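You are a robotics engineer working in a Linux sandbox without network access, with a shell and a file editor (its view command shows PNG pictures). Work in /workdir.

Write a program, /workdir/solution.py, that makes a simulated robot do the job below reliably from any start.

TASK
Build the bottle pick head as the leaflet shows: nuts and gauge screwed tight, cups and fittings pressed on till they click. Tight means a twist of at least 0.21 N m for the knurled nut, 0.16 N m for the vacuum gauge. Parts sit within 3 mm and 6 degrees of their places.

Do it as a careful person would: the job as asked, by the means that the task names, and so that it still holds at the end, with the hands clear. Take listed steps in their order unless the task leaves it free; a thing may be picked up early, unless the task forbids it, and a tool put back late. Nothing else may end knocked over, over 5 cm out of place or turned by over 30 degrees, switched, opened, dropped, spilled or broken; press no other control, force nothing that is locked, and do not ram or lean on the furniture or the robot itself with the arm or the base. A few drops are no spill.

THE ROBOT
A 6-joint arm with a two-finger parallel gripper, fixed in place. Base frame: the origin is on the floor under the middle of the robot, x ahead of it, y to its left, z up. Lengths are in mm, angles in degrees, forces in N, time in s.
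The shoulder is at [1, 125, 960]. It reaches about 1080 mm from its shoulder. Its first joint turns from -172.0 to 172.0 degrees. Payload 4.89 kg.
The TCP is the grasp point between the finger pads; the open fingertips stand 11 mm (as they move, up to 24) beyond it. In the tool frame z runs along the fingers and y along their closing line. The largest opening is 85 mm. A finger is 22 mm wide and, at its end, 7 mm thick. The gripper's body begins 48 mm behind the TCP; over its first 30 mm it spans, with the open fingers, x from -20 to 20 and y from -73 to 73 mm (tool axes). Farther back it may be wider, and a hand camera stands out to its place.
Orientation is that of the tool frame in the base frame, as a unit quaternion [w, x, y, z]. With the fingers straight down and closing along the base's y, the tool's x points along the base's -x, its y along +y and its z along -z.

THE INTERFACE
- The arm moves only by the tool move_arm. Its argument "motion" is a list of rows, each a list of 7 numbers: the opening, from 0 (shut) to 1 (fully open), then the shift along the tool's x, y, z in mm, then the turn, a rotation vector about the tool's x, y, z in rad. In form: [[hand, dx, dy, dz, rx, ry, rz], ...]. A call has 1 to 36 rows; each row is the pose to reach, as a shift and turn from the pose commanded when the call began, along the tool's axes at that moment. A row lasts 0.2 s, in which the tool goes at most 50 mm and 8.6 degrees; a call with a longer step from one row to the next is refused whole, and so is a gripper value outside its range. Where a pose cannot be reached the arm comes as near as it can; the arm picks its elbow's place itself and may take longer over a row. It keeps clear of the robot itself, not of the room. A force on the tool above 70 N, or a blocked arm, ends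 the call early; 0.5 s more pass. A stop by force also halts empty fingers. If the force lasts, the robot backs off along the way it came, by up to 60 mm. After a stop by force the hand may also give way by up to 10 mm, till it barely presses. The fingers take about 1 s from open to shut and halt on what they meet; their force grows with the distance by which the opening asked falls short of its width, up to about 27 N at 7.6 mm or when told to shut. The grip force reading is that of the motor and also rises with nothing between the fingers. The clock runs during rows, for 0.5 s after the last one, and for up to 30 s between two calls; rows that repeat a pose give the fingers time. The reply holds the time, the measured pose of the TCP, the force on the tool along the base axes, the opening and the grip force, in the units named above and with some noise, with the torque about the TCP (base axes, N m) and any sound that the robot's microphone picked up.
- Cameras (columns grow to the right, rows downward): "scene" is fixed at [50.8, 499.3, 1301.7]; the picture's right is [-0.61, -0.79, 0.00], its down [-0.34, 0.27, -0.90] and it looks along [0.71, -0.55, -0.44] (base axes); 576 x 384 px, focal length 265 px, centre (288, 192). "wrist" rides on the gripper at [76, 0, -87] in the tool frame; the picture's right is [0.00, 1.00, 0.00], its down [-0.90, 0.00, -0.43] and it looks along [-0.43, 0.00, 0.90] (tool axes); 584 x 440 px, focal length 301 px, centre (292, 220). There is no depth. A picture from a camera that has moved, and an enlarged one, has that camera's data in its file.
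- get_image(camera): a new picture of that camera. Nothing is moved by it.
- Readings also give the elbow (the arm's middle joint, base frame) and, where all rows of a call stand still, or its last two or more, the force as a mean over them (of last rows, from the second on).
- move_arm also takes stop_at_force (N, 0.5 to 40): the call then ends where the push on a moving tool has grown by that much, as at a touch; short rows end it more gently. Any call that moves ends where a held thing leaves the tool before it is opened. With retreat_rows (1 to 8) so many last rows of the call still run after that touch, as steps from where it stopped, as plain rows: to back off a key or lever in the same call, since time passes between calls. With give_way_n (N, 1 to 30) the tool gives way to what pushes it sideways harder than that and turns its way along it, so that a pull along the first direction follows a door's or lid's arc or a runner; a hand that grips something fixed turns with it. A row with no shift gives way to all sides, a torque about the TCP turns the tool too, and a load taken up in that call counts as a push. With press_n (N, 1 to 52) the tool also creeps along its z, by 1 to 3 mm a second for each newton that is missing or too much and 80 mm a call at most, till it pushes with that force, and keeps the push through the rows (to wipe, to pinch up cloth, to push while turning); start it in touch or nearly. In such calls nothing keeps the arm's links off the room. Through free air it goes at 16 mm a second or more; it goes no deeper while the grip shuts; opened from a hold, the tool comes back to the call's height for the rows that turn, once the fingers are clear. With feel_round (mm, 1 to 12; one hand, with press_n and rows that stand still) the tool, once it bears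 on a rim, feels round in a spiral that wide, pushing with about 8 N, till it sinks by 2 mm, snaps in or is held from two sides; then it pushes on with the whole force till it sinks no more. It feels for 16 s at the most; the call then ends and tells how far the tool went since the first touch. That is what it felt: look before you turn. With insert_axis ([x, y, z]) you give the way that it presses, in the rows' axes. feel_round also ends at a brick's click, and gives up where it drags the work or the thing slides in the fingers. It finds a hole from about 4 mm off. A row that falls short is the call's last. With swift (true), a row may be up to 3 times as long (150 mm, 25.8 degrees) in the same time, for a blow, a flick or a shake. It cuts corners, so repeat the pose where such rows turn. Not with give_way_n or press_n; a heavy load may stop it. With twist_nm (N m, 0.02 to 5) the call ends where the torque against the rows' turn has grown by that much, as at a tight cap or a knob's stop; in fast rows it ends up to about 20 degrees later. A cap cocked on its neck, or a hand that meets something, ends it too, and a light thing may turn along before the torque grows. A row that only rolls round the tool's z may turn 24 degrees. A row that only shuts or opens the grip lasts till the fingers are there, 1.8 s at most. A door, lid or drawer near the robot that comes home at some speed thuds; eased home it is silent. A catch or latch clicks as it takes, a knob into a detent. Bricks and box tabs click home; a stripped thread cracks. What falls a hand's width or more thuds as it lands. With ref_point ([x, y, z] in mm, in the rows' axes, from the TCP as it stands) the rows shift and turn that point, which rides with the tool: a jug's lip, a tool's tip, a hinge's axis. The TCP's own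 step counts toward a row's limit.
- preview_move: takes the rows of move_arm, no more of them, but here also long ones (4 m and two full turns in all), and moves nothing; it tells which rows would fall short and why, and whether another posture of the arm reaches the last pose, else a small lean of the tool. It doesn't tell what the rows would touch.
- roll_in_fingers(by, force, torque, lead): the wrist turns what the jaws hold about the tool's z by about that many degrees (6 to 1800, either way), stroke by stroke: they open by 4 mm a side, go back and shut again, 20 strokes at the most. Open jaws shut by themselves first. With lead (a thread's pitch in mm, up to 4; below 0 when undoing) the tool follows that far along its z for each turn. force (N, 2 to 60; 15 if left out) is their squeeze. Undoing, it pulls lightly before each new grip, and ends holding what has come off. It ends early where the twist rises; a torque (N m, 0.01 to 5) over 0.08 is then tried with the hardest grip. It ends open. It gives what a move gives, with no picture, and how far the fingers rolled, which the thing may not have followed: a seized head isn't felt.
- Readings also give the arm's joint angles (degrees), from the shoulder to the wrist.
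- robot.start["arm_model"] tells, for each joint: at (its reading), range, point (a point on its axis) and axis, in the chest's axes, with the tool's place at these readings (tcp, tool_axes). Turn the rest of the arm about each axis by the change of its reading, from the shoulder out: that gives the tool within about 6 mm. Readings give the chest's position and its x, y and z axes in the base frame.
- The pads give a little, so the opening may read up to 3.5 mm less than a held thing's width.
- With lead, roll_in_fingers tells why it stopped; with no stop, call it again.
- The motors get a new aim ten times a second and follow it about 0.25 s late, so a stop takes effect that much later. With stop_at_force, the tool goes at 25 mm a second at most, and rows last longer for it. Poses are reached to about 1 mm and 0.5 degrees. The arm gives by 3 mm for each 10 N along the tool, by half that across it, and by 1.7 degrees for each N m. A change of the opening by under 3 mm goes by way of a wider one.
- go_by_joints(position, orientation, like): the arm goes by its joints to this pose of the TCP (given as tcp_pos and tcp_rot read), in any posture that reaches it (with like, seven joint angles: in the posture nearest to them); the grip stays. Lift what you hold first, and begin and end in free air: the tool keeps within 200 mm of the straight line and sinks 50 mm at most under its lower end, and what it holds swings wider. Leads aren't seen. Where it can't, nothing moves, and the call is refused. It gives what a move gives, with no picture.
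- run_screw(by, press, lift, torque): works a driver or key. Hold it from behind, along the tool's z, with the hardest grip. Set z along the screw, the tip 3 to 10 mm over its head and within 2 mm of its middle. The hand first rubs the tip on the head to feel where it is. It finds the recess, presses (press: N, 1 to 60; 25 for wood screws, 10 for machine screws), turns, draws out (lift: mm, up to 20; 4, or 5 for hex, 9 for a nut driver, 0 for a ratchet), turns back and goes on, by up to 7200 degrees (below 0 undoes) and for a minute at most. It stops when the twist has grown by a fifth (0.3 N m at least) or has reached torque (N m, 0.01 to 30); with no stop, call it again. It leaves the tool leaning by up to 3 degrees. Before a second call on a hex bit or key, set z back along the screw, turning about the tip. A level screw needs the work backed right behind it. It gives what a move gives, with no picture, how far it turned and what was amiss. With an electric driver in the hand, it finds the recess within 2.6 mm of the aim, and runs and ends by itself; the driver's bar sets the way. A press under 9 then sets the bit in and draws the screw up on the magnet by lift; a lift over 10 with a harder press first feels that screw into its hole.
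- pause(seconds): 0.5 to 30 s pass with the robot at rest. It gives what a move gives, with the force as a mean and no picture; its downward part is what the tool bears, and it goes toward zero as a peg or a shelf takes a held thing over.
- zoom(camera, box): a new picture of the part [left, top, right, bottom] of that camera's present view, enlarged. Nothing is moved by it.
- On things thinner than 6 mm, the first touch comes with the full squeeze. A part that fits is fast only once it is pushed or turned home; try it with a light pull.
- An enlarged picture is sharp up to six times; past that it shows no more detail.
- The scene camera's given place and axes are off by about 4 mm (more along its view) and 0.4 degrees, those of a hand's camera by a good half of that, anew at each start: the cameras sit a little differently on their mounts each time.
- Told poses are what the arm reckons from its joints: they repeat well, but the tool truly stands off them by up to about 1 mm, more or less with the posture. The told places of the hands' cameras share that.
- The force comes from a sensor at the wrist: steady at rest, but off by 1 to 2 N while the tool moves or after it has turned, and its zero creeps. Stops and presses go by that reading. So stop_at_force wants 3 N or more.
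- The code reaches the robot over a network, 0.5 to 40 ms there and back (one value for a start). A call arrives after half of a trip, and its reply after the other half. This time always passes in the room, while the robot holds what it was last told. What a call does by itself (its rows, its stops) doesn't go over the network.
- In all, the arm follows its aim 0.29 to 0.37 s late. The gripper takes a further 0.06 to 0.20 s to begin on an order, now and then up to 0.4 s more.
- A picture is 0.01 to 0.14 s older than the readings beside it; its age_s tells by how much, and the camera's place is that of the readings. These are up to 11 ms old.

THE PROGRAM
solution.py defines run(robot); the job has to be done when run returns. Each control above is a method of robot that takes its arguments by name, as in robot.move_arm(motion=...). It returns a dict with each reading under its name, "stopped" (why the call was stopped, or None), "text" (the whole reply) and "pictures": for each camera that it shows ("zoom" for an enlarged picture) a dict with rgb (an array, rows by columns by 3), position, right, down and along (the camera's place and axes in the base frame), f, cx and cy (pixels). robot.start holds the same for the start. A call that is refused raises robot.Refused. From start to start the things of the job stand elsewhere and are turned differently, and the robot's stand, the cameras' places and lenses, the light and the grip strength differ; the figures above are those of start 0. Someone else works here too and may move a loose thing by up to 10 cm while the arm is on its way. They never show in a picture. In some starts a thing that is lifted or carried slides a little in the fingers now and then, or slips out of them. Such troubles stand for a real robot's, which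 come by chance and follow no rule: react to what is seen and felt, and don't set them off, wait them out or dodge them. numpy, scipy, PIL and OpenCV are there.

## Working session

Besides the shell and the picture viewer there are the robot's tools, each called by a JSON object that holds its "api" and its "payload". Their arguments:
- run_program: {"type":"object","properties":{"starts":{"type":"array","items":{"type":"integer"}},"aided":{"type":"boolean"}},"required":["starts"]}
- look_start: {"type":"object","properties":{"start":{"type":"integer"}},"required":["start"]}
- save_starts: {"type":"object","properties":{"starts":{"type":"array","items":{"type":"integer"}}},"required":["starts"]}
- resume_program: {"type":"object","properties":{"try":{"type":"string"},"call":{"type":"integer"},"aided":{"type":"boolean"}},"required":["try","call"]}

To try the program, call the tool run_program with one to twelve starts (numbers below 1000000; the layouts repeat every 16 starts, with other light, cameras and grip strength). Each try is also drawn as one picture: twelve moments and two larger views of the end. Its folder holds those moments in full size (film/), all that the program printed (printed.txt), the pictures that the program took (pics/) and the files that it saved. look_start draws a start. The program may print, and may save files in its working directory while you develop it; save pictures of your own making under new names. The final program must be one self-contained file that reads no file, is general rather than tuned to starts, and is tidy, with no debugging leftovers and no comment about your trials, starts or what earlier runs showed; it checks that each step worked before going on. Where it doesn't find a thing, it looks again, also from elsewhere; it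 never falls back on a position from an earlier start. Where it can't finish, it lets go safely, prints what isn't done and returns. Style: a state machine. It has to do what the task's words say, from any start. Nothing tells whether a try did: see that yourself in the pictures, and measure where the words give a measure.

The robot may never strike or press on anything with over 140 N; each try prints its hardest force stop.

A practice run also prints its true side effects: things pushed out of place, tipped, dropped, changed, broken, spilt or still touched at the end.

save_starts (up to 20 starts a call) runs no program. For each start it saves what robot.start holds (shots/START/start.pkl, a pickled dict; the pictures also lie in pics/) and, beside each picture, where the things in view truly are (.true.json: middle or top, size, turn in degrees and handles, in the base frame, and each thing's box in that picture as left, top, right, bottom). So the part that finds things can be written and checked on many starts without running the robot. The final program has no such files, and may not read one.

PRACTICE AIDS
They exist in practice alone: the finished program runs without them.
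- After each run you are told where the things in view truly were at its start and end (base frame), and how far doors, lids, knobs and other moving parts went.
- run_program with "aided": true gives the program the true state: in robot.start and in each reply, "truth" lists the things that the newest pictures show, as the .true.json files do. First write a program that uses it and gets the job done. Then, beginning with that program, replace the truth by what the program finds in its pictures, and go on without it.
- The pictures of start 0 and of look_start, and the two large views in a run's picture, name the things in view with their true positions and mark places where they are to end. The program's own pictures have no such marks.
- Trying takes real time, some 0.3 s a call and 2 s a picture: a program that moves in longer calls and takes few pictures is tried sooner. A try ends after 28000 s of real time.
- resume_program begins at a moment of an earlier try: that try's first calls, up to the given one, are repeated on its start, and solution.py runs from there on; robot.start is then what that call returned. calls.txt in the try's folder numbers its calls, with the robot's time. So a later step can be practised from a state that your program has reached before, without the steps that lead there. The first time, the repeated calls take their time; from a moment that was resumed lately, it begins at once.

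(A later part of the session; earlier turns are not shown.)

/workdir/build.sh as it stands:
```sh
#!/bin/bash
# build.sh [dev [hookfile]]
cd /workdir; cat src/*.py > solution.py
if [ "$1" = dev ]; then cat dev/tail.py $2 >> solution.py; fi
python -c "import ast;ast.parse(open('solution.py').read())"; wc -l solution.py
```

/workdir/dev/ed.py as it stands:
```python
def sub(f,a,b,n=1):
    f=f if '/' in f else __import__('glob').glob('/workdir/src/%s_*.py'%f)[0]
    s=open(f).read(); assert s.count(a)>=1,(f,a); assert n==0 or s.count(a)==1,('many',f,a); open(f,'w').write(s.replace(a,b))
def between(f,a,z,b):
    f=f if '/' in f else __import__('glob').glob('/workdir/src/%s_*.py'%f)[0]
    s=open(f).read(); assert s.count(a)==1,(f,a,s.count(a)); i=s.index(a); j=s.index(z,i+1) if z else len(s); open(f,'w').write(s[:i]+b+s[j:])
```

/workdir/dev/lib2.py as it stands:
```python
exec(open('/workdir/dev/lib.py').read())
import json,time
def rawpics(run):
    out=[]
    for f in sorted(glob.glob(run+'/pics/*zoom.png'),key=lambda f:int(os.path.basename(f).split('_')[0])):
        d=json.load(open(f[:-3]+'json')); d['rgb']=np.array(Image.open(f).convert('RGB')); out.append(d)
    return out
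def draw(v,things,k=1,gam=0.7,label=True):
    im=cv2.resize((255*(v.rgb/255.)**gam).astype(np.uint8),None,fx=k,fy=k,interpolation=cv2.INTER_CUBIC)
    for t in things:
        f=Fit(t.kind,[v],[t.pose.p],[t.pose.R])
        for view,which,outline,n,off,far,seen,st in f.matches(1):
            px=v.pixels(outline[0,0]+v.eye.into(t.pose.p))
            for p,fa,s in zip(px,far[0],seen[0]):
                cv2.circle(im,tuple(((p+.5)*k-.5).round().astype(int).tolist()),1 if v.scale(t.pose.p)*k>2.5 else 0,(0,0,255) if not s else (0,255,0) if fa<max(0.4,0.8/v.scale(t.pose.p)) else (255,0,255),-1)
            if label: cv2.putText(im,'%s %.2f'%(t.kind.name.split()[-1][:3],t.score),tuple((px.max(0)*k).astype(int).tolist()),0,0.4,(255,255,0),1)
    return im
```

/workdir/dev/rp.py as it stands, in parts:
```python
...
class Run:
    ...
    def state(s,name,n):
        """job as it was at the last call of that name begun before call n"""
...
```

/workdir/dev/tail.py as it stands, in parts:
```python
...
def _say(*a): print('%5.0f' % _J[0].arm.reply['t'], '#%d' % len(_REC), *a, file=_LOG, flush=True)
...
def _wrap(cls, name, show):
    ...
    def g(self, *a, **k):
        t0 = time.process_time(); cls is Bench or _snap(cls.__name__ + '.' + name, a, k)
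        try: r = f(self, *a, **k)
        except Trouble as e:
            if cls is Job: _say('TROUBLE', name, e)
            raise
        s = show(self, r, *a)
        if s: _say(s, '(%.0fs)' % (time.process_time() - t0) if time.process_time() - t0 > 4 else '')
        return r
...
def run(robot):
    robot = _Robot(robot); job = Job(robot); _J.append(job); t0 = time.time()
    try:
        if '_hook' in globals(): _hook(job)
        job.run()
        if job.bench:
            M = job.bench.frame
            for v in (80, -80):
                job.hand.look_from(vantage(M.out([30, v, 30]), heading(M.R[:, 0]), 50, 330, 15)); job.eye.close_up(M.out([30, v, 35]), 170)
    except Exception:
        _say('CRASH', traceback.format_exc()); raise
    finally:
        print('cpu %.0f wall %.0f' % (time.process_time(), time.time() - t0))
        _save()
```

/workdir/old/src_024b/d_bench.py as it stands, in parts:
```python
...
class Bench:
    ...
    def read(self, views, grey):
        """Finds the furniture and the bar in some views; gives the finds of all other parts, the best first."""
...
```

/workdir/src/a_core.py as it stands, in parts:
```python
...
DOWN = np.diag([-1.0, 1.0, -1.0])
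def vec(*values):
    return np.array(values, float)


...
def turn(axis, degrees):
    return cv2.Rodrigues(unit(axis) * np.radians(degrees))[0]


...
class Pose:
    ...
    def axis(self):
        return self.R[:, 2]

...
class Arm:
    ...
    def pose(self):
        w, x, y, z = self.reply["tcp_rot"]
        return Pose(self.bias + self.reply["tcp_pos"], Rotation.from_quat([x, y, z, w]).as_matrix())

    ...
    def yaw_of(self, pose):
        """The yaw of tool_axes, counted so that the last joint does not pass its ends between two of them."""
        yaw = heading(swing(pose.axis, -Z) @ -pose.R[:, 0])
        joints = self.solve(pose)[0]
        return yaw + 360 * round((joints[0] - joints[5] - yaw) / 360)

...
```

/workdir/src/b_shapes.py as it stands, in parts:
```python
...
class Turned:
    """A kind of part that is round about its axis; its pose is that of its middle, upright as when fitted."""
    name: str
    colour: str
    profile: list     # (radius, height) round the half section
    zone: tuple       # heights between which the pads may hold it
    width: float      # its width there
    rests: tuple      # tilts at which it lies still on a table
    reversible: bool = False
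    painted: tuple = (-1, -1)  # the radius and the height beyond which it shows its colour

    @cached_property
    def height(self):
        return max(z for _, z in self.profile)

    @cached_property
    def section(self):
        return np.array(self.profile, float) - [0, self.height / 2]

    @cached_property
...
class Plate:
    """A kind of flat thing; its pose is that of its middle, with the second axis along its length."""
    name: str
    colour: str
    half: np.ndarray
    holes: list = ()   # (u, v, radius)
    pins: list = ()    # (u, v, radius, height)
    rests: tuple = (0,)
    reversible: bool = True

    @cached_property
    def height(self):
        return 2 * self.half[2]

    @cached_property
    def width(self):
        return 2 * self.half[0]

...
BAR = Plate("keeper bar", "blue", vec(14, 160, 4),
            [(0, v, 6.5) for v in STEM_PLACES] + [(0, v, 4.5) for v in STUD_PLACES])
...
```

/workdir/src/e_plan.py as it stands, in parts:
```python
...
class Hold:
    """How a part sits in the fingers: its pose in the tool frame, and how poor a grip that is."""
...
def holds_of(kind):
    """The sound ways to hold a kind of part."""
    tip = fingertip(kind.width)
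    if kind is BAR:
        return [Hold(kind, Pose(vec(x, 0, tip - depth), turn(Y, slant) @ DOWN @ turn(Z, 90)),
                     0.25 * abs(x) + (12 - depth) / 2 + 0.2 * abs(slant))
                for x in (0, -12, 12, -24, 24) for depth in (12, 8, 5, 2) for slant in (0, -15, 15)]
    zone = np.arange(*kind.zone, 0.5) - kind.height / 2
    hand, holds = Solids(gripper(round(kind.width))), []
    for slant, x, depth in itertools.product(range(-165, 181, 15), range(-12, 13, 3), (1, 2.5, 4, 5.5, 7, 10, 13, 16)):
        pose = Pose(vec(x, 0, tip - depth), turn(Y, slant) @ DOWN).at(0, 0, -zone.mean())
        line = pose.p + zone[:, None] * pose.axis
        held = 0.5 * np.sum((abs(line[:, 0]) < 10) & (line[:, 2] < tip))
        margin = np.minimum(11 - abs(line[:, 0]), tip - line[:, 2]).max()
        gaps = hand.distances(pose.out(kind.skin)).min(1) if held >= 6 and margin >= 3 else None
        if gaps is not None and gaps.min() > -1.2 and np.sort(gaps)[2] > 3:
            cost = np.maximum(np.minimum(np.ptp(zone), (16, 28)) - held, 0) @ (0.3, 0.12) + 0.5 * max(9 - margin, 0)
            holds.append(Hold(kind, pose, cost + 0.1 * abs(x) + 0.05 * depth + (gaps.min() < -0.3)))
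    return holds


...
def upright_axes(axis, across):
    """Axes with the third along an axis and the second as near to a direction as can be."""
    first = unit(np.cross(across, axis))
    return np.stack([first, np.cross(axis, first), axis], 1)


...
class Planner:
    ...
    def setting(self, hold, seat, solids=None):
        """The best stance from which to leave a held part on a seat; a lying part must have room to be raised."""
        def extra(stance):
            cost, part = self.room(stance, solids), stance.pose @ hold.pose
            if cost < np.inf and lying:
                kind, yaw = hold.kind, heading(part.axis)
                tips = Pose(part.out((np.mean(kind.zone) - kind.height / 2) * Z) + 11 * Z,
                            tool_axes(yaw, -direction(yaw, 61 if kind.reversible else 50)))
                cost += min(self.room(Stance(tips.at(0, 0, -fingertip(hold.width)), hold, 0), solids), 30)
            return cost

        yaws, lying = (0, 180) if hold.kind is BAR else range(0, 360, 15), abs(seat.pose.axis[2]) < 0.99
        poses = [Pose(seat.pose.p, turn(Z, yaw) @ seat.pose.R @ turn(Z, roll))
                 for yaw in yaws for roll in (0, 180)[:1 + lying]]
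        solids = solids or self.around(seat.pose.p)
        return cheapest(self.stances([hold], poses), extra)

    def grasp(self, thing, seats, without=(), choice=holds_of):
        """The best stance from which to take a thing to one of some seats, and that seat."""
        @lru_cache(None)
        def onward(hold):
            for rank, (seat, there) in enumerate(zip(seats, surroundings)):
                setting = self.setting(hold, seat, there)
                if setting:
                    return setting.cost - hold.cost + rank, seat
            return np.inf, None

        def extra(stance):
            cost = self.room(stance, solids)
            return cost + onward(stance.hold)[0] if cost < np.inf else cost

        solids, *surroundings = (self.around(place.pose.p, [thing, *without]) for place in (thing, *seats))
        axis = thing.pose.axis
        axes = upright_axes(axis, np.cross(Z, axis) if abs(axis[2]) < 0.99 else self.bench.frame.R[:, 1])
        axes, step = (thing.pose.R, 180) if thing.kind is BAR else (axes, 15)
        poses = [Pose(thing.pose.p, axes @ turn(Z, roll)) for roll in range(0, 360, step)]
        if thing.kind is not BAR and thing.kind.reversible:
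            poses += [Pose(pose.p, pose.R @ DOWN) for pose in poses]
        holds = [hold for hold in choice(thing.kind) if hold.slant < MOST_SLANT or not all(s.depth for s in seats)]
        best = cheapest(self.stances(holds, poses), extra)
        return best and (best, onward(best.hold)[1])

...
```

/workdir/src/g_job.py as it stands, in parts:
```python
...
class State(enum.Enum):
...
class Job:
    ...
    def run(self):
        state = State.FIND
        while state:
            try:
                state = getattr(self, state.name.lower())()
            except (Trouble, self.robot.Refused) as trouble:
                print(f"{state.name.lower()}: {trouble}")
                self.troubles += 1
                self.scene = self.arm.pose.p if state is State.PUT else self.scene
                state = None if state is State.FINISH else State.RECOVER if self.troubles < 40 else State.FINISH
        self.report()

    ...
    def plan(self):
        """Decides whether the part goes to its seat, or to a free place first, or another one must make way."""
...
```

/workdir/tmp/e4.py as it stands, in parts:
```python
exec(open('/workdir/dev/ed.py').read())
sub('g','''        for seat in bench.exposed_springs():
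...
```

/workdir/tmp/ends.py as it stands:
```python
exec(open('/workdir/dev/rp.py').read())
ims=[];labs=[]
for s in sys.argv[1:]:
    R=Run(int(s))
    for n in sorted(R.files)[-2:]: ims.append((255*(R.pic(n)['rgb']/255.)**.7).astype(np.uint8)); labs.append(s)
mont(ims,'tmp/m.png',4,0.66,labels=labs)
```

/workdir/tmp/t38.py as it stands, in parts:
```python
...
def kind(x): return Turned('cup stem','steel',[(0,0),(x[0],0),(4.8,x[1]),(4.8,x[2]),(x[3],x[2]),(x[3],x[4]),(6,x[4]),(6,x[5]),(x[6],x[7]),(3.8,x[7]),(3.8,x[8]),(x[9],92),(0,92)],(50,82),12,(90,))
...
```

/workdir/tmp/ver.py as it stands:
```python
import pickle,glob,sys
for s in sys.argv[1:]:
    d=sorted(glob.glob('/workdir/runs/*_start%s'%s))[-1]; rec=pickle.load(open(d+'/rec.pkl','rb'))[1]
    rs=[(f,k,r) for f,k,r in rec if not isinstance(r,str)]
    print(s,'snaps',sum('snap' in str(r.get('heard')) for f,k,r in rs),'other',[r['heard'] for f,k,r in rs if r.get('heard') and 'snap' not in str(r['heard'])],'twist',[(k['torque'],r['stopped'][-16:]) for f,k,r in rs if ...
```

{"api": "run_program", "payload": {"starts": [146,147,148,149,151,155,156,157]}}

```text
start 146: the program ran to its end; ended at 1990 s after 662 calls; force stops 0; side effects: none; picture: runs/031_start146/film.png
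truly, at the start (base frame, mm): coil spring middle [122.0, 649.0, 748.0], turned 67.0 degrees; cup stem middle [137.0, 936.0, 790.0], turned 45.0 degrees; cup stem middle [174.0, 900.0, 790.0], turned 45.0 degrees; coil spring middle [398.0, 730.0, 752.0], turned 19.0 degrees; cup stem middle [211.0, 863.0, 790.0], turned 45.0 degrees; coil spring middle [236.0, 950.0, 752.0], turned -116.0 degrees; cup stem middle [247.0, 826.0, 790.0], turned 45.0 degrees; spacer sleeve middle [1.0, 945.0, 754.0], turned 10.0 degrees; spacer sleeve middle [38.0, 986.0, 754.0], turned 3.0 degrees; keeper bar middle [262.0, 542.0, 756.0], turned -44.0 degrees; suction cup middle [303.0, 403.0, 755.0], turned -110.0 degrees; suction cup middle [702.0, 361.0, 755.0], turned -47.0 degrees; suction cup middle [455.0, 293.0, 755.0], turned -37.0 degrees; suction cup middle [397.0, 382.0, 755.0], turned -122.0 degrees; knurled nut middle [-38.0, 860.0, 747.0], turned -147.0 degrees; blue air fitting middle [383.0, 509.0, 758.0], turned 83.0 degrees
truly, at the end (base frame, mm): coil spring middle [349.0, 669.0, 800.0], turned 165.0 degrees; cup stem middle [423.0, 595.0, 816.0], turned 15.0 degrees; coil spring middle [423.0, 595.0, 800.0], turned 154.0 degrees; cup stem middle [386.0, 632.0, 816.0], turned 15.0 degrees; coil spring middle [312.0, 706.0, 800.0], turned 18.0 degrees; cup stem middle [349.0, 669.0, 816.0], turned 30.0 degrees; coil spring middle [386.0, 632.0, 800.0], turned 170.0 degrees; cup stem middle [313.0, 706.0, 816.0], turned 44.0 degrees; spacer sleeve middle [467.0, 552.0, 806.0], turned -66.0 degrees; spacer sleeve middle [269.0, 750.0, 806.0], turned -27.0 degrees; keeper bar middle [367.0, 651.0, 824.0], turned -45.0 degrees; suction cup middle [349.0,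 669.0, 868.0], turned -64.0 degrees; suction cup middle [423.0, 595.0, 868.0], turned 125.0 degrees; suction cup middle [386.0, 632.0, 868.0], turned 9.0 degrees; suction cup middle [313.0, 706.0, 868.0], turned -107.0 degrees; knurled nut middle [467.0, 551.0, 835.0], turned -173.0 degrees
The pick head is built.
cpu 181 wall 1592

start 147: the program ran to its end; ended at 1713 s after 570 calls; force stops 0; side effects: none; picture: runs/031_start147/film.png
truly, at the start (base frame, mm): coil spring middle [479.0, -143.0, 752.0], turned 71.0 degrees; cup stem middle [590.0, 88.0, 790.0], turned 0.0 degrees; coil spring middle [361.0, -211.0, 752.0], turned -78.0 degrees; cup stem middle [590.0, 36.0, 790.0], turned 0.0 degrees; cup stem middle [590.0, -16.0, 790.0], turned 0.0 degrees; coil spring middle [636.0, 89.0, 752.0], turned 13.0 degrees; cup stem middle [590.0, -68.0, 790.0], turned 0.0 degrees; spacer sleeve middle [612.0, 150.0, 754.0], turned -142.0 degrees; spacer sleeve middle [391.0, -92.0, 754.0], turned -89.0 degrees; keeper bar middle [405.0, -300.0, 756.0], turned -90.0 degrees; suction cup middle [447.0, -431.0, 755.0], turned -157.0 degrees; suction cup middle [343.0, -499.0, 755.0], turned 117.0 degrees; suction cup middle [620.0, -749.0, 755.0], turned 120.0 degrees; suction cup middle [498.0, -517.0, 773.0], turned -102.0 degrees; knurled nut middle [460.0, 101.0, 765.0], turned -161.0 degrees; blue air fitting middle [644.0, -496.0, 758.0], turned 79.0 degrees
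truly, at the end (base frame, mm): coil spring middle [570.0, -274.0, 800.0], turned 26.0 degrees; cup stem middle [570.0, -378.0, 816.0], turned 0.0 degrees; coil spring middle [569.0, -221.0, 800.0], turned -123.0 degrees; cup stem middle [570.0, -326.0, 816.0], turned 0.0 degrees; coil spring middle [570.0, -326.0, 800.0], turned -75.0 degrees; cup stem middle [570.0, -274.0, 816.0], turned 0.0 degrees; coil spring middle [570.0, -378.0, 800.0], turned -32.0 degrees; cup stem middle [570.0, -222.0, 816.0], turned 0.0 degrees; spacer sleeve middle [570.0, -160.0, 806.0], turned -171.0 degrees; spacer sleeve middle [570.0, -440.0, 806.0], turned -179.0 degrees; keeper bar middle [570.0, -300.0, 824.0], turned -90.0 degrees; suction cup middle [570.0, -274.0, 868.0], turned -142.0 degrees; suction cup middle [570.0, -326.0, 868.0], turned 118.0 degrees; suction cup middle [570.0, -378.0, 868.0], turned 90.0 degrees; suction cup middle [570.0, -222.0, 868.0], turned -11.0 degrees; knurled nut middle [570.0, -440.0, 835.0], turned 158.0 degrees
The pick head is built.
cpu 131 wall 1371

start 148: the program ran to its end; ended at 1895 s after 643 calls; force stops 0; side effects: none; picture: runs/031_start148/film.png
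truly, at the start (base frame, mm): coil spring middle [707.0, 504.0, 752.0], turned 61.0 degrees; cup stem middle [715.0, 438.0, 790.0], turned 10.0 degrees; coil spring middle [806.0, 413.0, 752.0], turned 162.0 degrees; cup stem middle [724.0, 387.0, 790.0], turned 10.0 degrees; coil spring middle [778.0, 269.0, 752.0], turned 84.0 degrees; cup stem middle [733.0, 335.0, 790.0], turned 10.0 degrees; coil spring middle [588.0, 134.0, 748.0], turned -87.0 degrees; cup stem middle [742.0, 284.0, 790.0], turned 10.0 degrees; spacer sleeve middle [830.0, 313.0, 754.0], turned -136.0 degrees; spacer sleeve middle [554.0, 504.0, 754.0], turned -145.0 degrees; keeper bar middle [555.0, 50.0, 756.0], turned -90.0 degrees; suction cup middle [575.0, -136.0, 756.0], turned 37.0 degrees; suction cup middle [610.0, 38.0, 755.0], turned 121.0 degrees; suction cup middle [696.0, -331.0, 773.0], turned 156.0 degrees; suction cup middle [818.0, -184.0, 755.0], turned -151.0 degrees; knurled nut middle [533.0, 442.0, 747.0], turned -142.0 degrees
truly, at the end (base frame, mm): coil spring middle [720.0, -29.0, 800.0], turned 16.0 degrees; cup stem middle [720.0, -29.0, 816.0], turned -6.0 degrees; coil spring middle [721.0, 23.0, 800.0], turned 131.0 degrees; cup stem middle [720.0, 24.0, 816.0], turned -9.0 degrees; coil spring middle [720.0, 76.0, 800.0], turned 84.0 degrees; cup stem middle [720.0, 76.0, 816.0], turned -6.0 degrees; coil spring middle [720.0, 129.0, 800.0], turned -89.0 degrees; cup stem middle [720.0, 129.0, 816.0], turned 11.0 degrees; spacer sleeve middle [720.0, 189.0, 806.0], turned -136.0 degrees; spacer sleeve middle [720.0, -89.0, 806.0], turned -145.0 degrees; keeper bar middle [720.0, 50.0, 824.0], turned -90.0 degrees; suction cup middle [720.0, 24.0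, 868.0], turned 27.0 degrees; suction cup middle [720.0, 76.0, 868.0], turned 166.0 degrees; suction cup middle [720.0, -29.0, 868.0], turned 111.0 degrees; suction cup middle [720.0, 129.0, 868.0], turned -151.0 degrees; knurled nut middle [720.0, -90.0, 835.0], turned -167.0 degrees
pick: the spacer sleeve seems to have moved
look: the spacer sleeve is no longer where it was
The pick head is built.
cpu 157 wall 1580

start 149: the program ran to its end; ended at 1795 s after 610 calls; force stops 0; side effects: none; picture: runs/031_start149/film.png
truly, at the start (base frame, mm): coil spring middle [783.0, 453.0, 752.0], turned -122.0 degrees; cup stem middle [723.0, 527.0, 790.0], turned -3.0 degrees; coil spring middle [659.0, 511.0, 770.0], turned 24.0 degrees; cup stem middle [720.0, 475.0, 790.0], turned -3.0 degrees; coil spring middle [534.0, 555.0, 752.0], turned 0.0 degrees; cup stem middle [717.0, 423.0, 790.0], turned -3.0 degrees; coil spring middle [462.0, 512.0, 752.0], turned 76.0 degrees; cup stem middle [715.0, 371.0, 790.0], turned -3.0 degrees; spacer sleeve middle [458.0, 367.0, 754.0], turned -15.0 degrees; spacer sleeve middle [649.0, 638.0, 754.0], turned 92.0 degrees; keeper bar middle [505.0, 200.0, 756.0], turned -90.0 degrees; suction cup middle [567.0, 149.0, 755.0], turned 168.0 degrees; suction cup middle [543.0, -83.0, 773.0], turned -150.0 degrees; suction cup middle [710.0, -113.0, 773.0], turned -55.0 degrees; suction cup middle [522.0, 15.0, 755.0], turned -117.0 degrees; knurled nut middle [786.0, 499.0, 747.0], turned 58.0 degrees
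truly, at the end (base frame, mm): coil spring middle [670.0, 278.0, 800.0], turned -137.0 degrees; cup stem middle [670.0, 122.0, 816.0], turned -17.0 degrees; coil spring middle [670.0, 226.0, 800.0], turned -36.0 degrees; cup stem middle [670.0, 174.0, 816.0], turned -17.0 degrees; coil spring middle [670.0, 122.0, 800.0], turned -30.0 degrees; cup stem middle [670.0, 226.0, 816.0], turned -18.0 degrees; coil spring middle [670.0, 174.0, 800.0], turned 31.0 degrees; cup stem middle [670.0, 278.0, 816.0], turned -2.0 degrees; spacer sleeve middle [671.0, 60.0, 806.0], turned -15.0 degrees; spacer sleeve middle [670.0, 340.0, 806.0], turned 107.0 degrees; keeper bar middle [670.0, 200.0, 824.0], turned -90.0 degrees; suction cup middle [670.0, 226.0, 868.0], turned -114.0 degrees; suction cup middle [670.0, 122.0, 868.0], turned -104.0 degrees; suction cup middle [670.0, 278.0, 868.0], turned -40.0 degrees; suction cup middle [670.0, 174.0, 868.0], turned -73.0 degrees; knurled nut middle [670.0, 60.0, 835.0], turned 36.0 degrees
pick: the spacer sleeve seems to have moved
look: the spacer sleeve is no longer where it was
The pick head is built.
cpu 150 wall 1484

start 151: the program ran to its end; ended at 1702 s after 580 calls; force stops 0; side effects: none; picture: runs/031_start151/film.png
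truly, at the start (base frame, mm): coil spring middle [274.0, 528.0, 752.0], turned 61.0 degrees; cup stem middle [280.0, 834.0, 790.0], turned 40.0 degrees; coil spring middle [313.0, 891.0, 752.0], turned 46.0 degrees; cup stem middle [313.0, 794.0, 790.0], turned 40.0 degrees; cup stem middle [346.0, 754.0, 790.0], turned 40.0 degrees; coil spring middle [219.0, 555.0, 752.0], turned -42.0 degrees; cup stem middle [380.0, 714.0, 790.0], turned 40.0 degrees; spacer sleeve middle [456.0, 709.0, 754.0], turned -74.0 degrees; spacer sleeve middle [412.0, 680.0, 754.0], turned -33.0 degrees; keeper bar middle [428.0, 428.0, 756.0], turned -45.0 degrees; suction cup middle [797.0, 438.0, 755.0], turned 164.0 degrees; suction cup middle [661.0, 275.0, 773.0], turned 130.0 degrees; suction cup middle [585.0, 323.0, 755.0], turned -153.0 degrees; suction cup middle [646.0, 168.0, 755.0], turned 53.0 degrees; knurled nut middle [317.0, 668.0, 765.0], turned -98.0 degrees; blue air fitting middle [716.0, 462.0, 758.0], turned -148.0 degrees
truly, at the end (base frame, mm): coil spring middle [526.0, 563.0, 800.0], turned 46.0 degrees; cup stem middle [600.0, 489.0, 816.0], turned 25.0 degrees; coil spring middle [600.0, 489.0, 800.0], turned 16.0 degrees; cup stem middle [564.0, 526.0, 816.0], turned 25.0 degrees; coil spring middle [489.0, 599.0, 800.0], turned 116.0 degrees; cup stem middle [526.0, 563.0, 816.0], turned 25.0 degrees; coil spring middle [563.0, 526.0, 800.0], turned -72.0 degrees; cup stem middle [489.0, 600.0, 816.0], turned 40.0 degrees; spacer sleeve middle [643.0, 446.0, 806.0], turned -72.0 degrees; spacer sleeve middle [446.0, 643.0, 806.0], turned -122.0 degrees; keeper bar middle [545.0, 544.0, 824.0], turned -45.0 degrees; suction cup middle [526.0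, 563.0, 868.0], turned -106.0 degrees; suction cup middle [564.0, 526.0, 868.0], turned 115.0 degrees; suction cup middle [489.0, 600.0, 868.0], turned -153.0 degrees; suction cup middle [600.0, 489.0, 868.0], turned -144.0 degrees; knurled nut middle [446.0, 643.0, 835.0], turned -121.0 degrees
The pick head is built.
cpu 142 wall 1390

start 155: the program ran to its end; ended at 1898 s after 634 calls; force stops 0; side effects: none; picture: runs/031_start155/film.png
truly, at the start (base frame, mm): coil spring middle [517.0, -55.0, 752.0], turned -19.0 degrees; cup stem middle [700.0, 109.0, 790.0], turned 0.0 degrees; coil spring middle [600.0, 186.0, 752.0], turned -145.0 degrees; cup stem middle [700.0, 57.0, 790.0], turned 0.0 degrees; coil spring middle [773.0, -58.0, 752.0], turned -88.0 degrees; cup stem middle [700.0, 5.0, 790.0], turned 0.0 degrees; coil spring middle [504.0, -319.0, 752.0], turned 167.0 degrees; cup stem middle [700.0, -47.0, 790.0], turned 0.0 degrees; spacer sleeve middle [583.0, -153.0, 754.0], turned 103.0 degrees; spacer sleeve middle [516.0, -93.0, 754.0], turned -128.0 degrees; keeper bar middle [530.0, -411.0, 756.0], turned -88.0 degrees; suction cup middle [578.0, -448.0, 756.0], turned -85.0 degrees; suction cup middle [550.0, -760.0, 755.0], turned 68.0 degrees; suction cup middle [457.0, -497.0, 755.0], turned -13.0 degrees; suction cup middle [608.0, -704.0, 773.0], turned -93.0 degrees; knurled nut middle [459.0, -330.0, 747.0], turned 102.0 degrees
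truly, at the end (base frame, mm): coil spring middle [670.0, -326.0, 800.0], turned -63.0 degrees; cup stem middle [670.0, -379.0, 816.0], turned -2.0 degrees; coil spring middle [670.0, -378.0, 800.0], turned 169.0 degrees; cup stem middle [670.0, -326.0, 816.0], turned 0.0 degrees; coil spring middle [670.0, -274.0, 800.0], turned -118.0 degrees; cup stem middle [670.0, -273.0, 816.0], turned -9.0 degrees; coil spring middle [670.0, -222.0, 800.0], turned 152.0 degrees; cup stem middle [670.0, -222.0, 816.0], turned 0.0 degrees; spacer sleeve middle [670.0, -160.0, 806.0], turned 103.0 degrees; spacer sleeve middle [670.0, -440.0, 806.0], turned -38.0 degrees; keeper bar middle [670.0, -300.0, 824.0], turned -90.0 degrees; suction cup middle [670.0, -222.0, 868.0], turned -124.0 degrees; suction cup middle [670.0, -379.0, 868.0], turned 53.0 degrees; suction cup middle [670.0, -273.0, 868.0], turned 2.0 degrees; suction cup middle [670.0, -326.0, 868.0], turned -79.0 degrees; knurled nut middle [670.0, -160.0, 835.0], turned 80.0 degrees
The pick head is built.
cpu 177 wall 1587

start 156: the program ran to its end; ended at 1754 s after 605 calls; force stops 0; side effects: none; picture: runs/031_start156/film.png
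truly, at the start (base frame, mm): coil spring middle [773.0, 311.0, 752.0], turned -139.0 degrees; coil spring middle [579.0, 303.0, 772.0], turned -145.0 degrees; cup stem middle [737.0, 476.0, 790.0], turned 1.0 degrees; coil spring middle [579.0, 203.0, 772.0], turned 41.0 degrees; cup stem middle [738.0, 424.0, 790.0], turned 1.0 degrees; spacer sleeve middle [799.0, 428.0, 754.0], turned -94.0 degrees; spacer sleeve middle [600.0, 583.0, 772.0], turned -87.0 degrees; keeper bar middle [578.0, 209.0, 756.0], turned -84.0 degrees; suction cup middle [512.0, 15.0, 755.0], turned 62.0 degrees; suction cup middle [722.0, -34.0, 773.0], turned -92.0 degrees; suction cup middle [879.0, -84.0, 755.0], turned -80.0 degrees; suction cup middle [657.0, -133.0, 773.0], turned 119.0 degrees; knurled nut middle [531.0, 404.0, 747.0], turned -69.0 degrees; blue air fitting middle [666.0, -297.0, 758.0], turned -24.0 degrees; knurled nut middle [508.0, 100.0, 747.0], turned -76.0 degrees; red air fitting middle [806.0, 161.0, 758.0], turned 143.0 degrees
truly, at the end (base frame, mm): coil spring middle [720.0, 124.0, 800.0], turned -155.0 degrees; cup stem middle [720.0, 72.0, 816.0], turned -29.0 degrees; coil spring middle [720.0, 176.0, 800.0], turned 17.0 degrees; cup stem middle [720.0, 124.0, 816.0], turned -13.0 degrees; coil spring middle [720.0, 72.0, 800.0], turned -144.0 degrees; cup stem middle [720.0, 176.0, 816.0], turned -13.0 degrees; coil spring middle [720.0, 228.0, 800.0], turned 57.0 degrees; cup stem middle [720.0, 228.0, 816.0], turned -13.0 degrees; spacer sleeve middle [719.0, 290.0, 806.0], turned -80.0 degrees; spacer sleeve middle [720.0, 11.0, 806.0], turned -57.0 degrees; keeper bar middle [720.0, 150.0, 824.0], turned -90.0 degrees; suction cup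 middle [720.0, 176.0, 868.0], turned 106.0 degrees; suction cup middle [720.0, 228.0, 868.0], turned -2.0 degrees; suction cup middle [720.0, 124.0, 868.0], turned 33.0 degrees; suction cup middle [720.0, 72.0, 868.0], turned 165.0 degrees; knurled nut middle [720.0, 10.0, 835.0], turned -91.0 degrees
pick: the knurled nut seems to have moved
look: the knurled nut is no longer where it was
The pick head is built.
cpu 146 wall 1467

start 157: the program ran to its end; ended at 1953 s after 697 calls; force stops 0; side effects: none; picture: runs/031_start157/film.png
truly, at the start (base frame, mm): coil spring middle [643.0, 181.0, 752.0], turned 18.0 degrees; cup stem middle [830.0, 487.0, 790.0], turned -1.0 degrees; coil spring middle [657.0, 550.0, 752.0], turned -40.0 degrees; cup stem middle [829.0, 435.0, 790.0], turned -1.0 degrees; cup stem middle [828.0, 383.0, 790.0], turned -1.0 degrees; coil spring middle [571.0, 339.0, 752.0], turned -57.0 degrees; cup stem middle [827.0, 331.0, 790.0], turned -1.0 degrees; spacer sleeve middle [620.0, 424.0, 754.0], turned -98.0 degrees; spacer sleeve middle [887.0, 226.0, 754.0], turned -66.0 degrees; keeper bar middle [596.0, 123.0, 756.0], turned -91.0 degrees; suction cup middle [631.0, -90.0, 755.0], turned 27.0 degrees; suction cup middle [851.0, 38.0, 755.0], turned -116.0 degrees; suction cup middle [627.0, 29.0, 756.0], turned 97.0 degrees; suction cup middle [779.0, -354.0, 755.0], turned -103.0 degrees; knurled nut middle [847.0, 284.0, 747.0], turned -115.0 degrees; blue air fitting middle [869.0, -249.0, 758.0], turned 174.0 degrees
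truly, at the end (base frame, mm): coil spring middle [771.0, 179.0, 800.0], turned 17.0 degrees; cup stem middle [770.0, 21.0, 816.0], turned -29.0 degrees; coil spring middle [769.0, 21.0, 800.0], turned -86.0 degrees; cup stem middle [770.0, 74.0, 816.0], turned -16.0 degrees; coil spring middle [770.0, 126.0, 800.0], turned 165.0 degrees; cup stem middle [770.0, 126.0, 816.0], turned -16.0 degrees; coil spring middle [770.0, 74.0, 800.0], turned -72.0 degrees; cup stem middle [770.0, 178.0, 816.0], turned -17.0 degrees; spacer sleeve middle [770.0, -40.0, 806.0], turned -99.0 degrees; spacer sleeve middle [770.0, 240.0, 806.0], turned -67.0 degrees; keeper bar middle [769.0, 100.0, 824.0], turned 90.0 degrees; suction cup middle [770.0, 74.0, 868.0], turned 102.0 degrees; suction cup middle [770.0, 178.0, 868.0], turned -146.0 degrees; suction cup middle [770.0, 126.0, 868.0], turned -147.0 degrees; suction cup middle [770.0, 21.0, 868.0], turned -117.0 degrees; knurled nut middle [770.0, 240.0, 835.0], turned 135.0 degrees
pick: the knurled nut seems to have moved
look: the knurled nut is no longer where it was
put: the suction cup sits badly in the fingers
The pick head is built.
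cpu 198 wall 1598
```

```bash
cd /workdir && S="146 147 148 149 151 155 156 157"; python tmp/ends.py $S; python tmp/ver.py $S; for s in $S; do echo "== $s"; ./lg $s 0 9999 200 | grep -E "slid=True|lower False|tight False|TROUBLE|SHOVE|shove|first" | cut -c1-110; done; ./lg 157 0 9999 150 | grep -E "PLAN (bar|cup)|badly"
```

```text
146 snaps 6 other [] twist [(0.32, 'torque asked for'), (0.32, 'torque asked for'), (0.25, 'torque asked for')] refused 0 maxF 8
147 snaps 6 other [] twist [(0.32, 'torque asked for'), (0.32, 'torque asked for'), (0.25, 'torque asked for')] refused 0 maxF 9
148 snaps 6 other [] twist [(0.32, 'torque asked for'), (0.32, 'torque asked for'), (0.25, 'torque asked for')] refused 0 maxF 8
149 snaps 6 other [] twist [(0.32, 'torque asked for'), (0.32, 'torque asked for'), (0.25, 'torque asked for')] refused 0 maxF 4
151 snaps 6 other [] twist [(0.32, 'torque asked for'), (0.32, 'torque asked for'), (0.25, 'torque asked for')] refused 0 maxF 6
155 snaps 6 other [] twist [(0.32, 'torque asked for'), (0.32, 'torque asked for'), (0.25, 'torque asked for')] refused 0 maxF 6
156 snaps 6 other [] twist [(0.32, 'torque asked for'), (0.32, 'torque asked for'), (0.25, 'torque asked for')] refused 0 maxF 8
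157 snaps 6 other [] twist [(0.32, 'torque asked for'), (0.32, 'torque asked for'), (0.25, 'torque asked for')] refused 0 maxF 9
== 146
#312 PLAN fitting [-68.4 -22.1 -43.2] tilt 89 s0.62 first 
== 147
== 148
#86 TROUBLE pick the spacer sleeve seems to have moved
#93 TROUBLE look the spacer sleeve is no longer where it was
#155 hold slid=True [0.9 -0.1 22.2] slant 79.7 | still s0.36 
== 149
#94 TROUBLE pick the spacer sleeve seems to have moved
#101 TROUBLE look the spacer sleeve is no longer where it was
== 151
== 155
#429 hold slid=True [1.5 0.1 19.5] slant 27.7 | still s0.16 
#513 hold slid=True [-1.5 0. 29.4] slant 1.4 | still s0.20 
== 156
#293 hold slid=True [-1.2 0. 21.2] slant 1.1 | still s0.20 
#324 TROUBLE pick the knurled nut seems to have moved
#331 TROUBLE look the knurled nut is no longer where it was
== 157
#322 hold slid=True [3.9 0.3 34.] slant 16.6 | still s0.15 
#396 TROUBLE pick the knurled nut seems to have moved
#403 TROUBLE look the knurled nut is no longer where it was
#483 hold slid=True [5.6 0.1 14.4] slant 87.4 | still s0.24 
#483 TROUBLE put the suction cup sits badly in the fingers
#513 hold slid=True [3.4 0.2 22.9] slant 31.3 | still s0.32 
#338 PLAN bar [-124. 23. -35.7] tilt 0 s0.63 cost 1.0 lean 0 hold [0. 0. 11.9] slant 0 open 41 -> SEAT 
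#456 PLAN cup [131. -61.9 -37.1] tilt 0 s0.71 cost 1.6 lean 0 hold [0. 0. 20.] slant 0 open 46 -> SEAT 
#476 PLAN cup [-93.3 -71.1 -35.5] tilt 88 s0.61 cost 3.7 lean 2 hold [9.6 0. 13.4] slant 90 open 46 -> cup [-40. -490. -37.8] tilt 58 s0.00 (5s)
#483 TROUBLE put the suction cup sits badly in the fingers
#505 PLAN cup [-40.2 -490.7 -37.7] tilt 58 s0.68 cost 4.0 lean 28 hold [3.3 0. 22.1] slant 30 open 46 -> SEAT 
#527 PLAN cup [-88.8 -190.2 -37.] tilt 0 s0.65 cost 1.6 lean 0 hold [0. 0. 20.] slant 0 open 46 -> SEAT 
#546 PLAN cup [59.3 -454.2 -36.9] tilt 0 s0.68 cost 1.6 lean 0 hold [0. 0. 20.] slant 0 open 46 -> SEAT 
```

View /workdir/tmp/m.png

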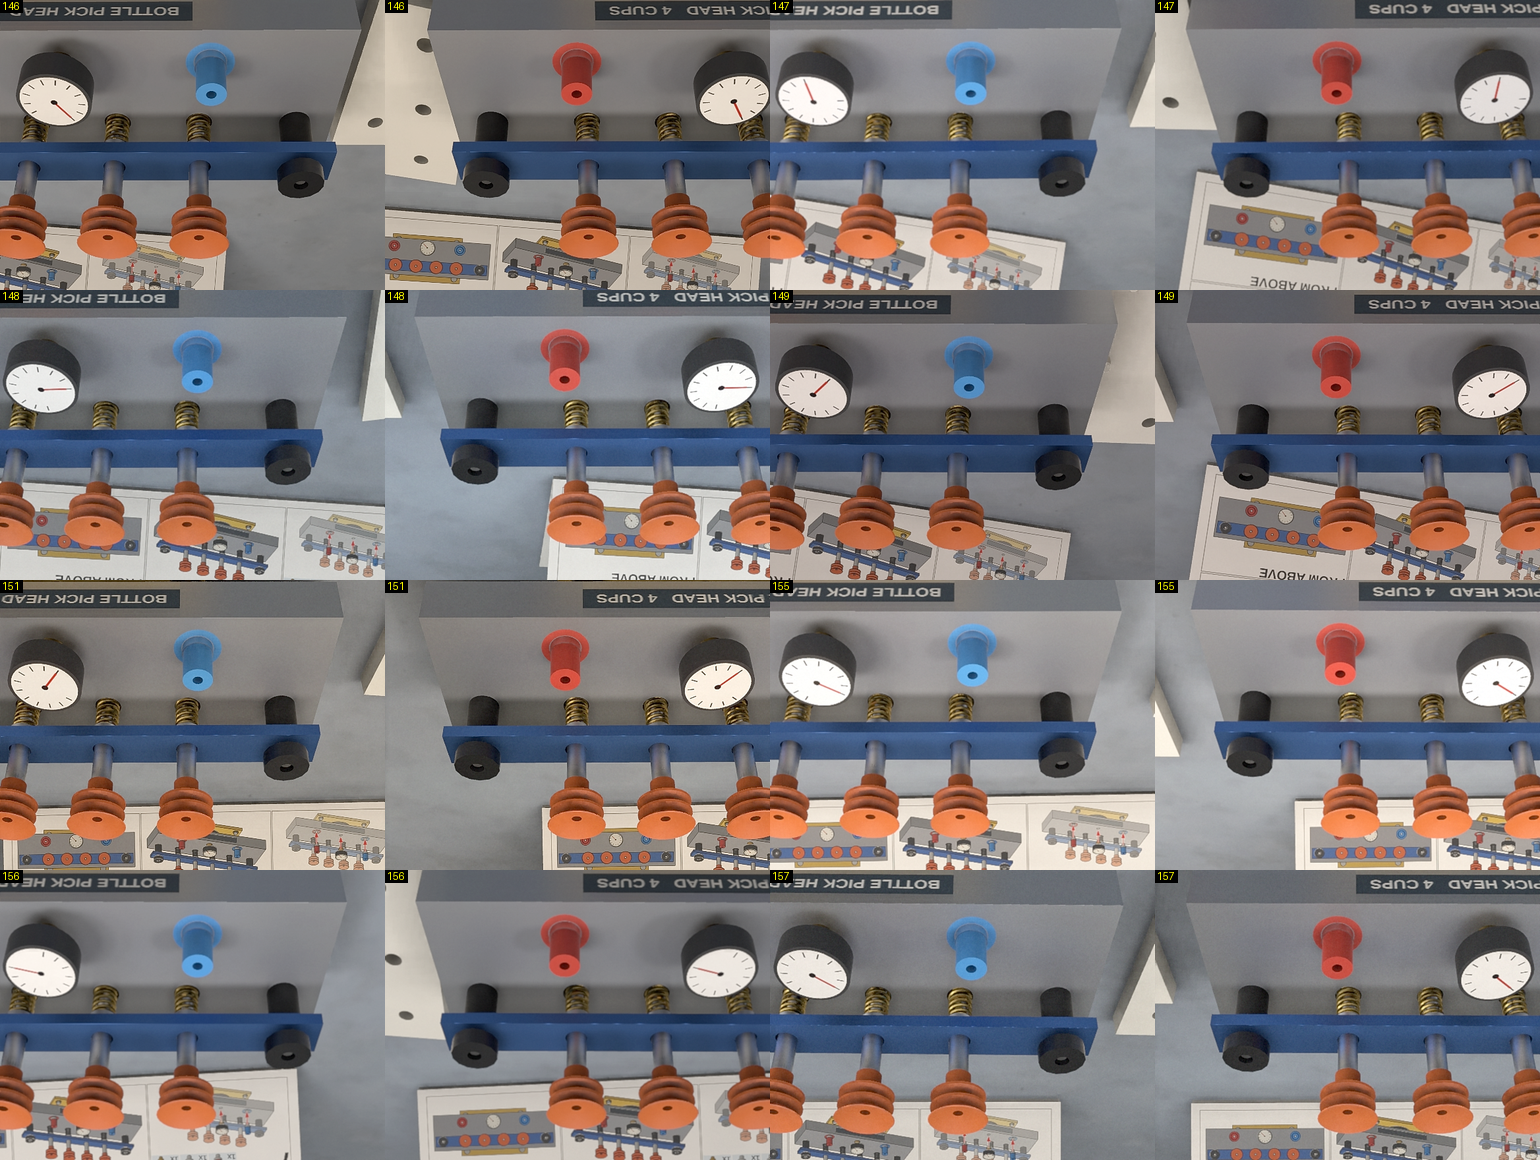

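```bash
cd /workdir && python - <<'E'
exec(open('dev/ed.py').read())
sub('e','''        return [Hold(kind, Pose(vec(x, 0, tip - depth), turn(Y, slant) @ DOWN @ turn(Z, 90)),
                     0.25 * abs(x) + (12 - depth) / 2 + 0.2 * abs(slant))
                for x in (0, -12, 12, -24, 24) for depth in (12, 8, 5, 2) for slant in (0, -15, 15)]
''','''        ways = itertools.product((0, -12, 12, -24, 24), (12, 8, 5, 2), (0, -15, 15), (90, -90))
        return [Hold(kind, Pose(vec(x, 0, tip - depth), turn(Y, slant) @ DOWN @ turn(Z, roll)),
                     0.25 * abs(x) + (12 - depth) / 2 + 0.2 * abs(slant)) for x, depth, slant, roll in ways]
''')
sub('e','''        yaws, lying = (0, 180) if hold.kind is BAR else range(0, 360, 15), abs(seat.pose.axis[2]) < 0.99
        poses = [Pose(seat.pose.p, turn(Z, yaw) @ seat.pose.R @ turn(Z, roll))
                 for yaw in yaws for roll in (0, 180)[:1 + lying]]
''','''        lying = abs(seat.pose.axis[2]) < 0.99
        poses = [Pose(seat.pose.p, turn(Z, yaw) @ seat.pose.R @ turn(Z, roll))
                 for yaw in hold.kind.rolls for roll in ((0, 180) if lying else (0,))]
''')
sub('e','''        axis = thing.pose.axis
        axes = upright_axes(axis, np.cross(Z, axis) if abs(axis[2]) < 0.99 else self.bench.frame.R[:, 1])
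        axes, step = (thing.pose.R, 180) if thing.kind is BAR else (axes, 15)
        poses = [Pose(thing.pose.p, axes @ turn(Z, roll)) for roll in range(0, 360, step)]
        if thing.kind is not BAR and thing.kind.reversible:
            poses += [Pose(pose.p, pose.R @ DOWN) for pose in poses]
''','''        axis = thing.pose.axis
        across = np.cross(Z, axis) if abs(axis[2]) < 0.99 else self.bench.frame.R[:, 1]
        axes = thing.pose.R if thing.kind is BAR else upright_axes(axis, across)
        poses = [Pose(thing.pose.p, axes @ turn(Z, roll)) for roll in thing.kind.rolls]
        if thing.kind.reversible:
            poses += [Pose(pose.p, pose.R @ DOWN) for pose in poses]
''')
sub('b','''    painted: tuple = (-1, -1)  # the radius and the height beyond which it shows its colour
''','''    painted: tuple = (-1, -1)  # the radius and the height beyond which it shows its colour
    rolls = range(0, 360, 15)  # turns about its axis that the planner tries
''')
sub('b','''    rests: tuple = (0,)
    reversible: bool = True
''','''    rests = rolls = (0,)
    reversible = True
''')
sub('g','''            except (Trouble, self.robot.Refused) as trouble:
''','''            except Exception as trouble:  # whatever it is, the hand must be freed safely
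''')
E
cat > tmp/t65.py <<'E'
exec(open('/workdir/dev/rp.py').read())
for s in sys.argv[1:]:
    R=Run(int(s))
    for nm,n,_ in R.snaps:
        if nm=='Job.plan':
            job,a,k=R.state(nm,n)
            if job.thing.kind is BAR:
                r=job.plan()
                if r is State.PICK:
                    st=job.planner.setting(job.stance.hold,job.goal); print(s,round(job.arm.yaw_of(job.stance.pose)),round(job.arm.yaw_of(st.pose)),round(job.stance.cost,1),job.goal is job.seat,end=' | ')
E
python tmp/t65.py $(seq 144 159); (cat dev/hook_drop.py; echo '_PDROP = {0: 0.25, SLEEVE: 0.15, SPRING: 0.15, STEM: 0.2, BAR: 0.6, CUP: 0.15}; _NDROP = {}; _STOP = None') > tmp/h.py; ./build.sh dev tmp/h.py
```

```text
144 85 90 0.8 True | 145 -46 -45 0.8 True | 146 136 135 0.9 True | 147 -90 -90 0.7 True | 148 -90 -90 1.8 True | 149 90 90 1.3 True | 150 90 90 1.3 True | 151 -45 -45 0.7 True | 152 -92 -90 0.9 True | 153 84 90 0.9 True | 154 -133 -135 0.9 True | 155 -88 -90 0.4 True | 156 96 90 1.1 True | 157 -91 -90 1.0 True | 158 -90 -90 1.1 True | 159 90 90 0.7 True | 2192 solution.py
```

```bash
cd /workdir && python - <<'E'
exec(open('dev/ed.py').read())
sub('dev/tail.py','''            raise
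        s = show''','''            raise
        except Exception:
            if cls is Job: _say('TROUBLE CRASH', traceback.format_exc())
            raise
        s = show''')
E
./build.sh dev tmp/h.py
```

```text
2195 solution.py
```

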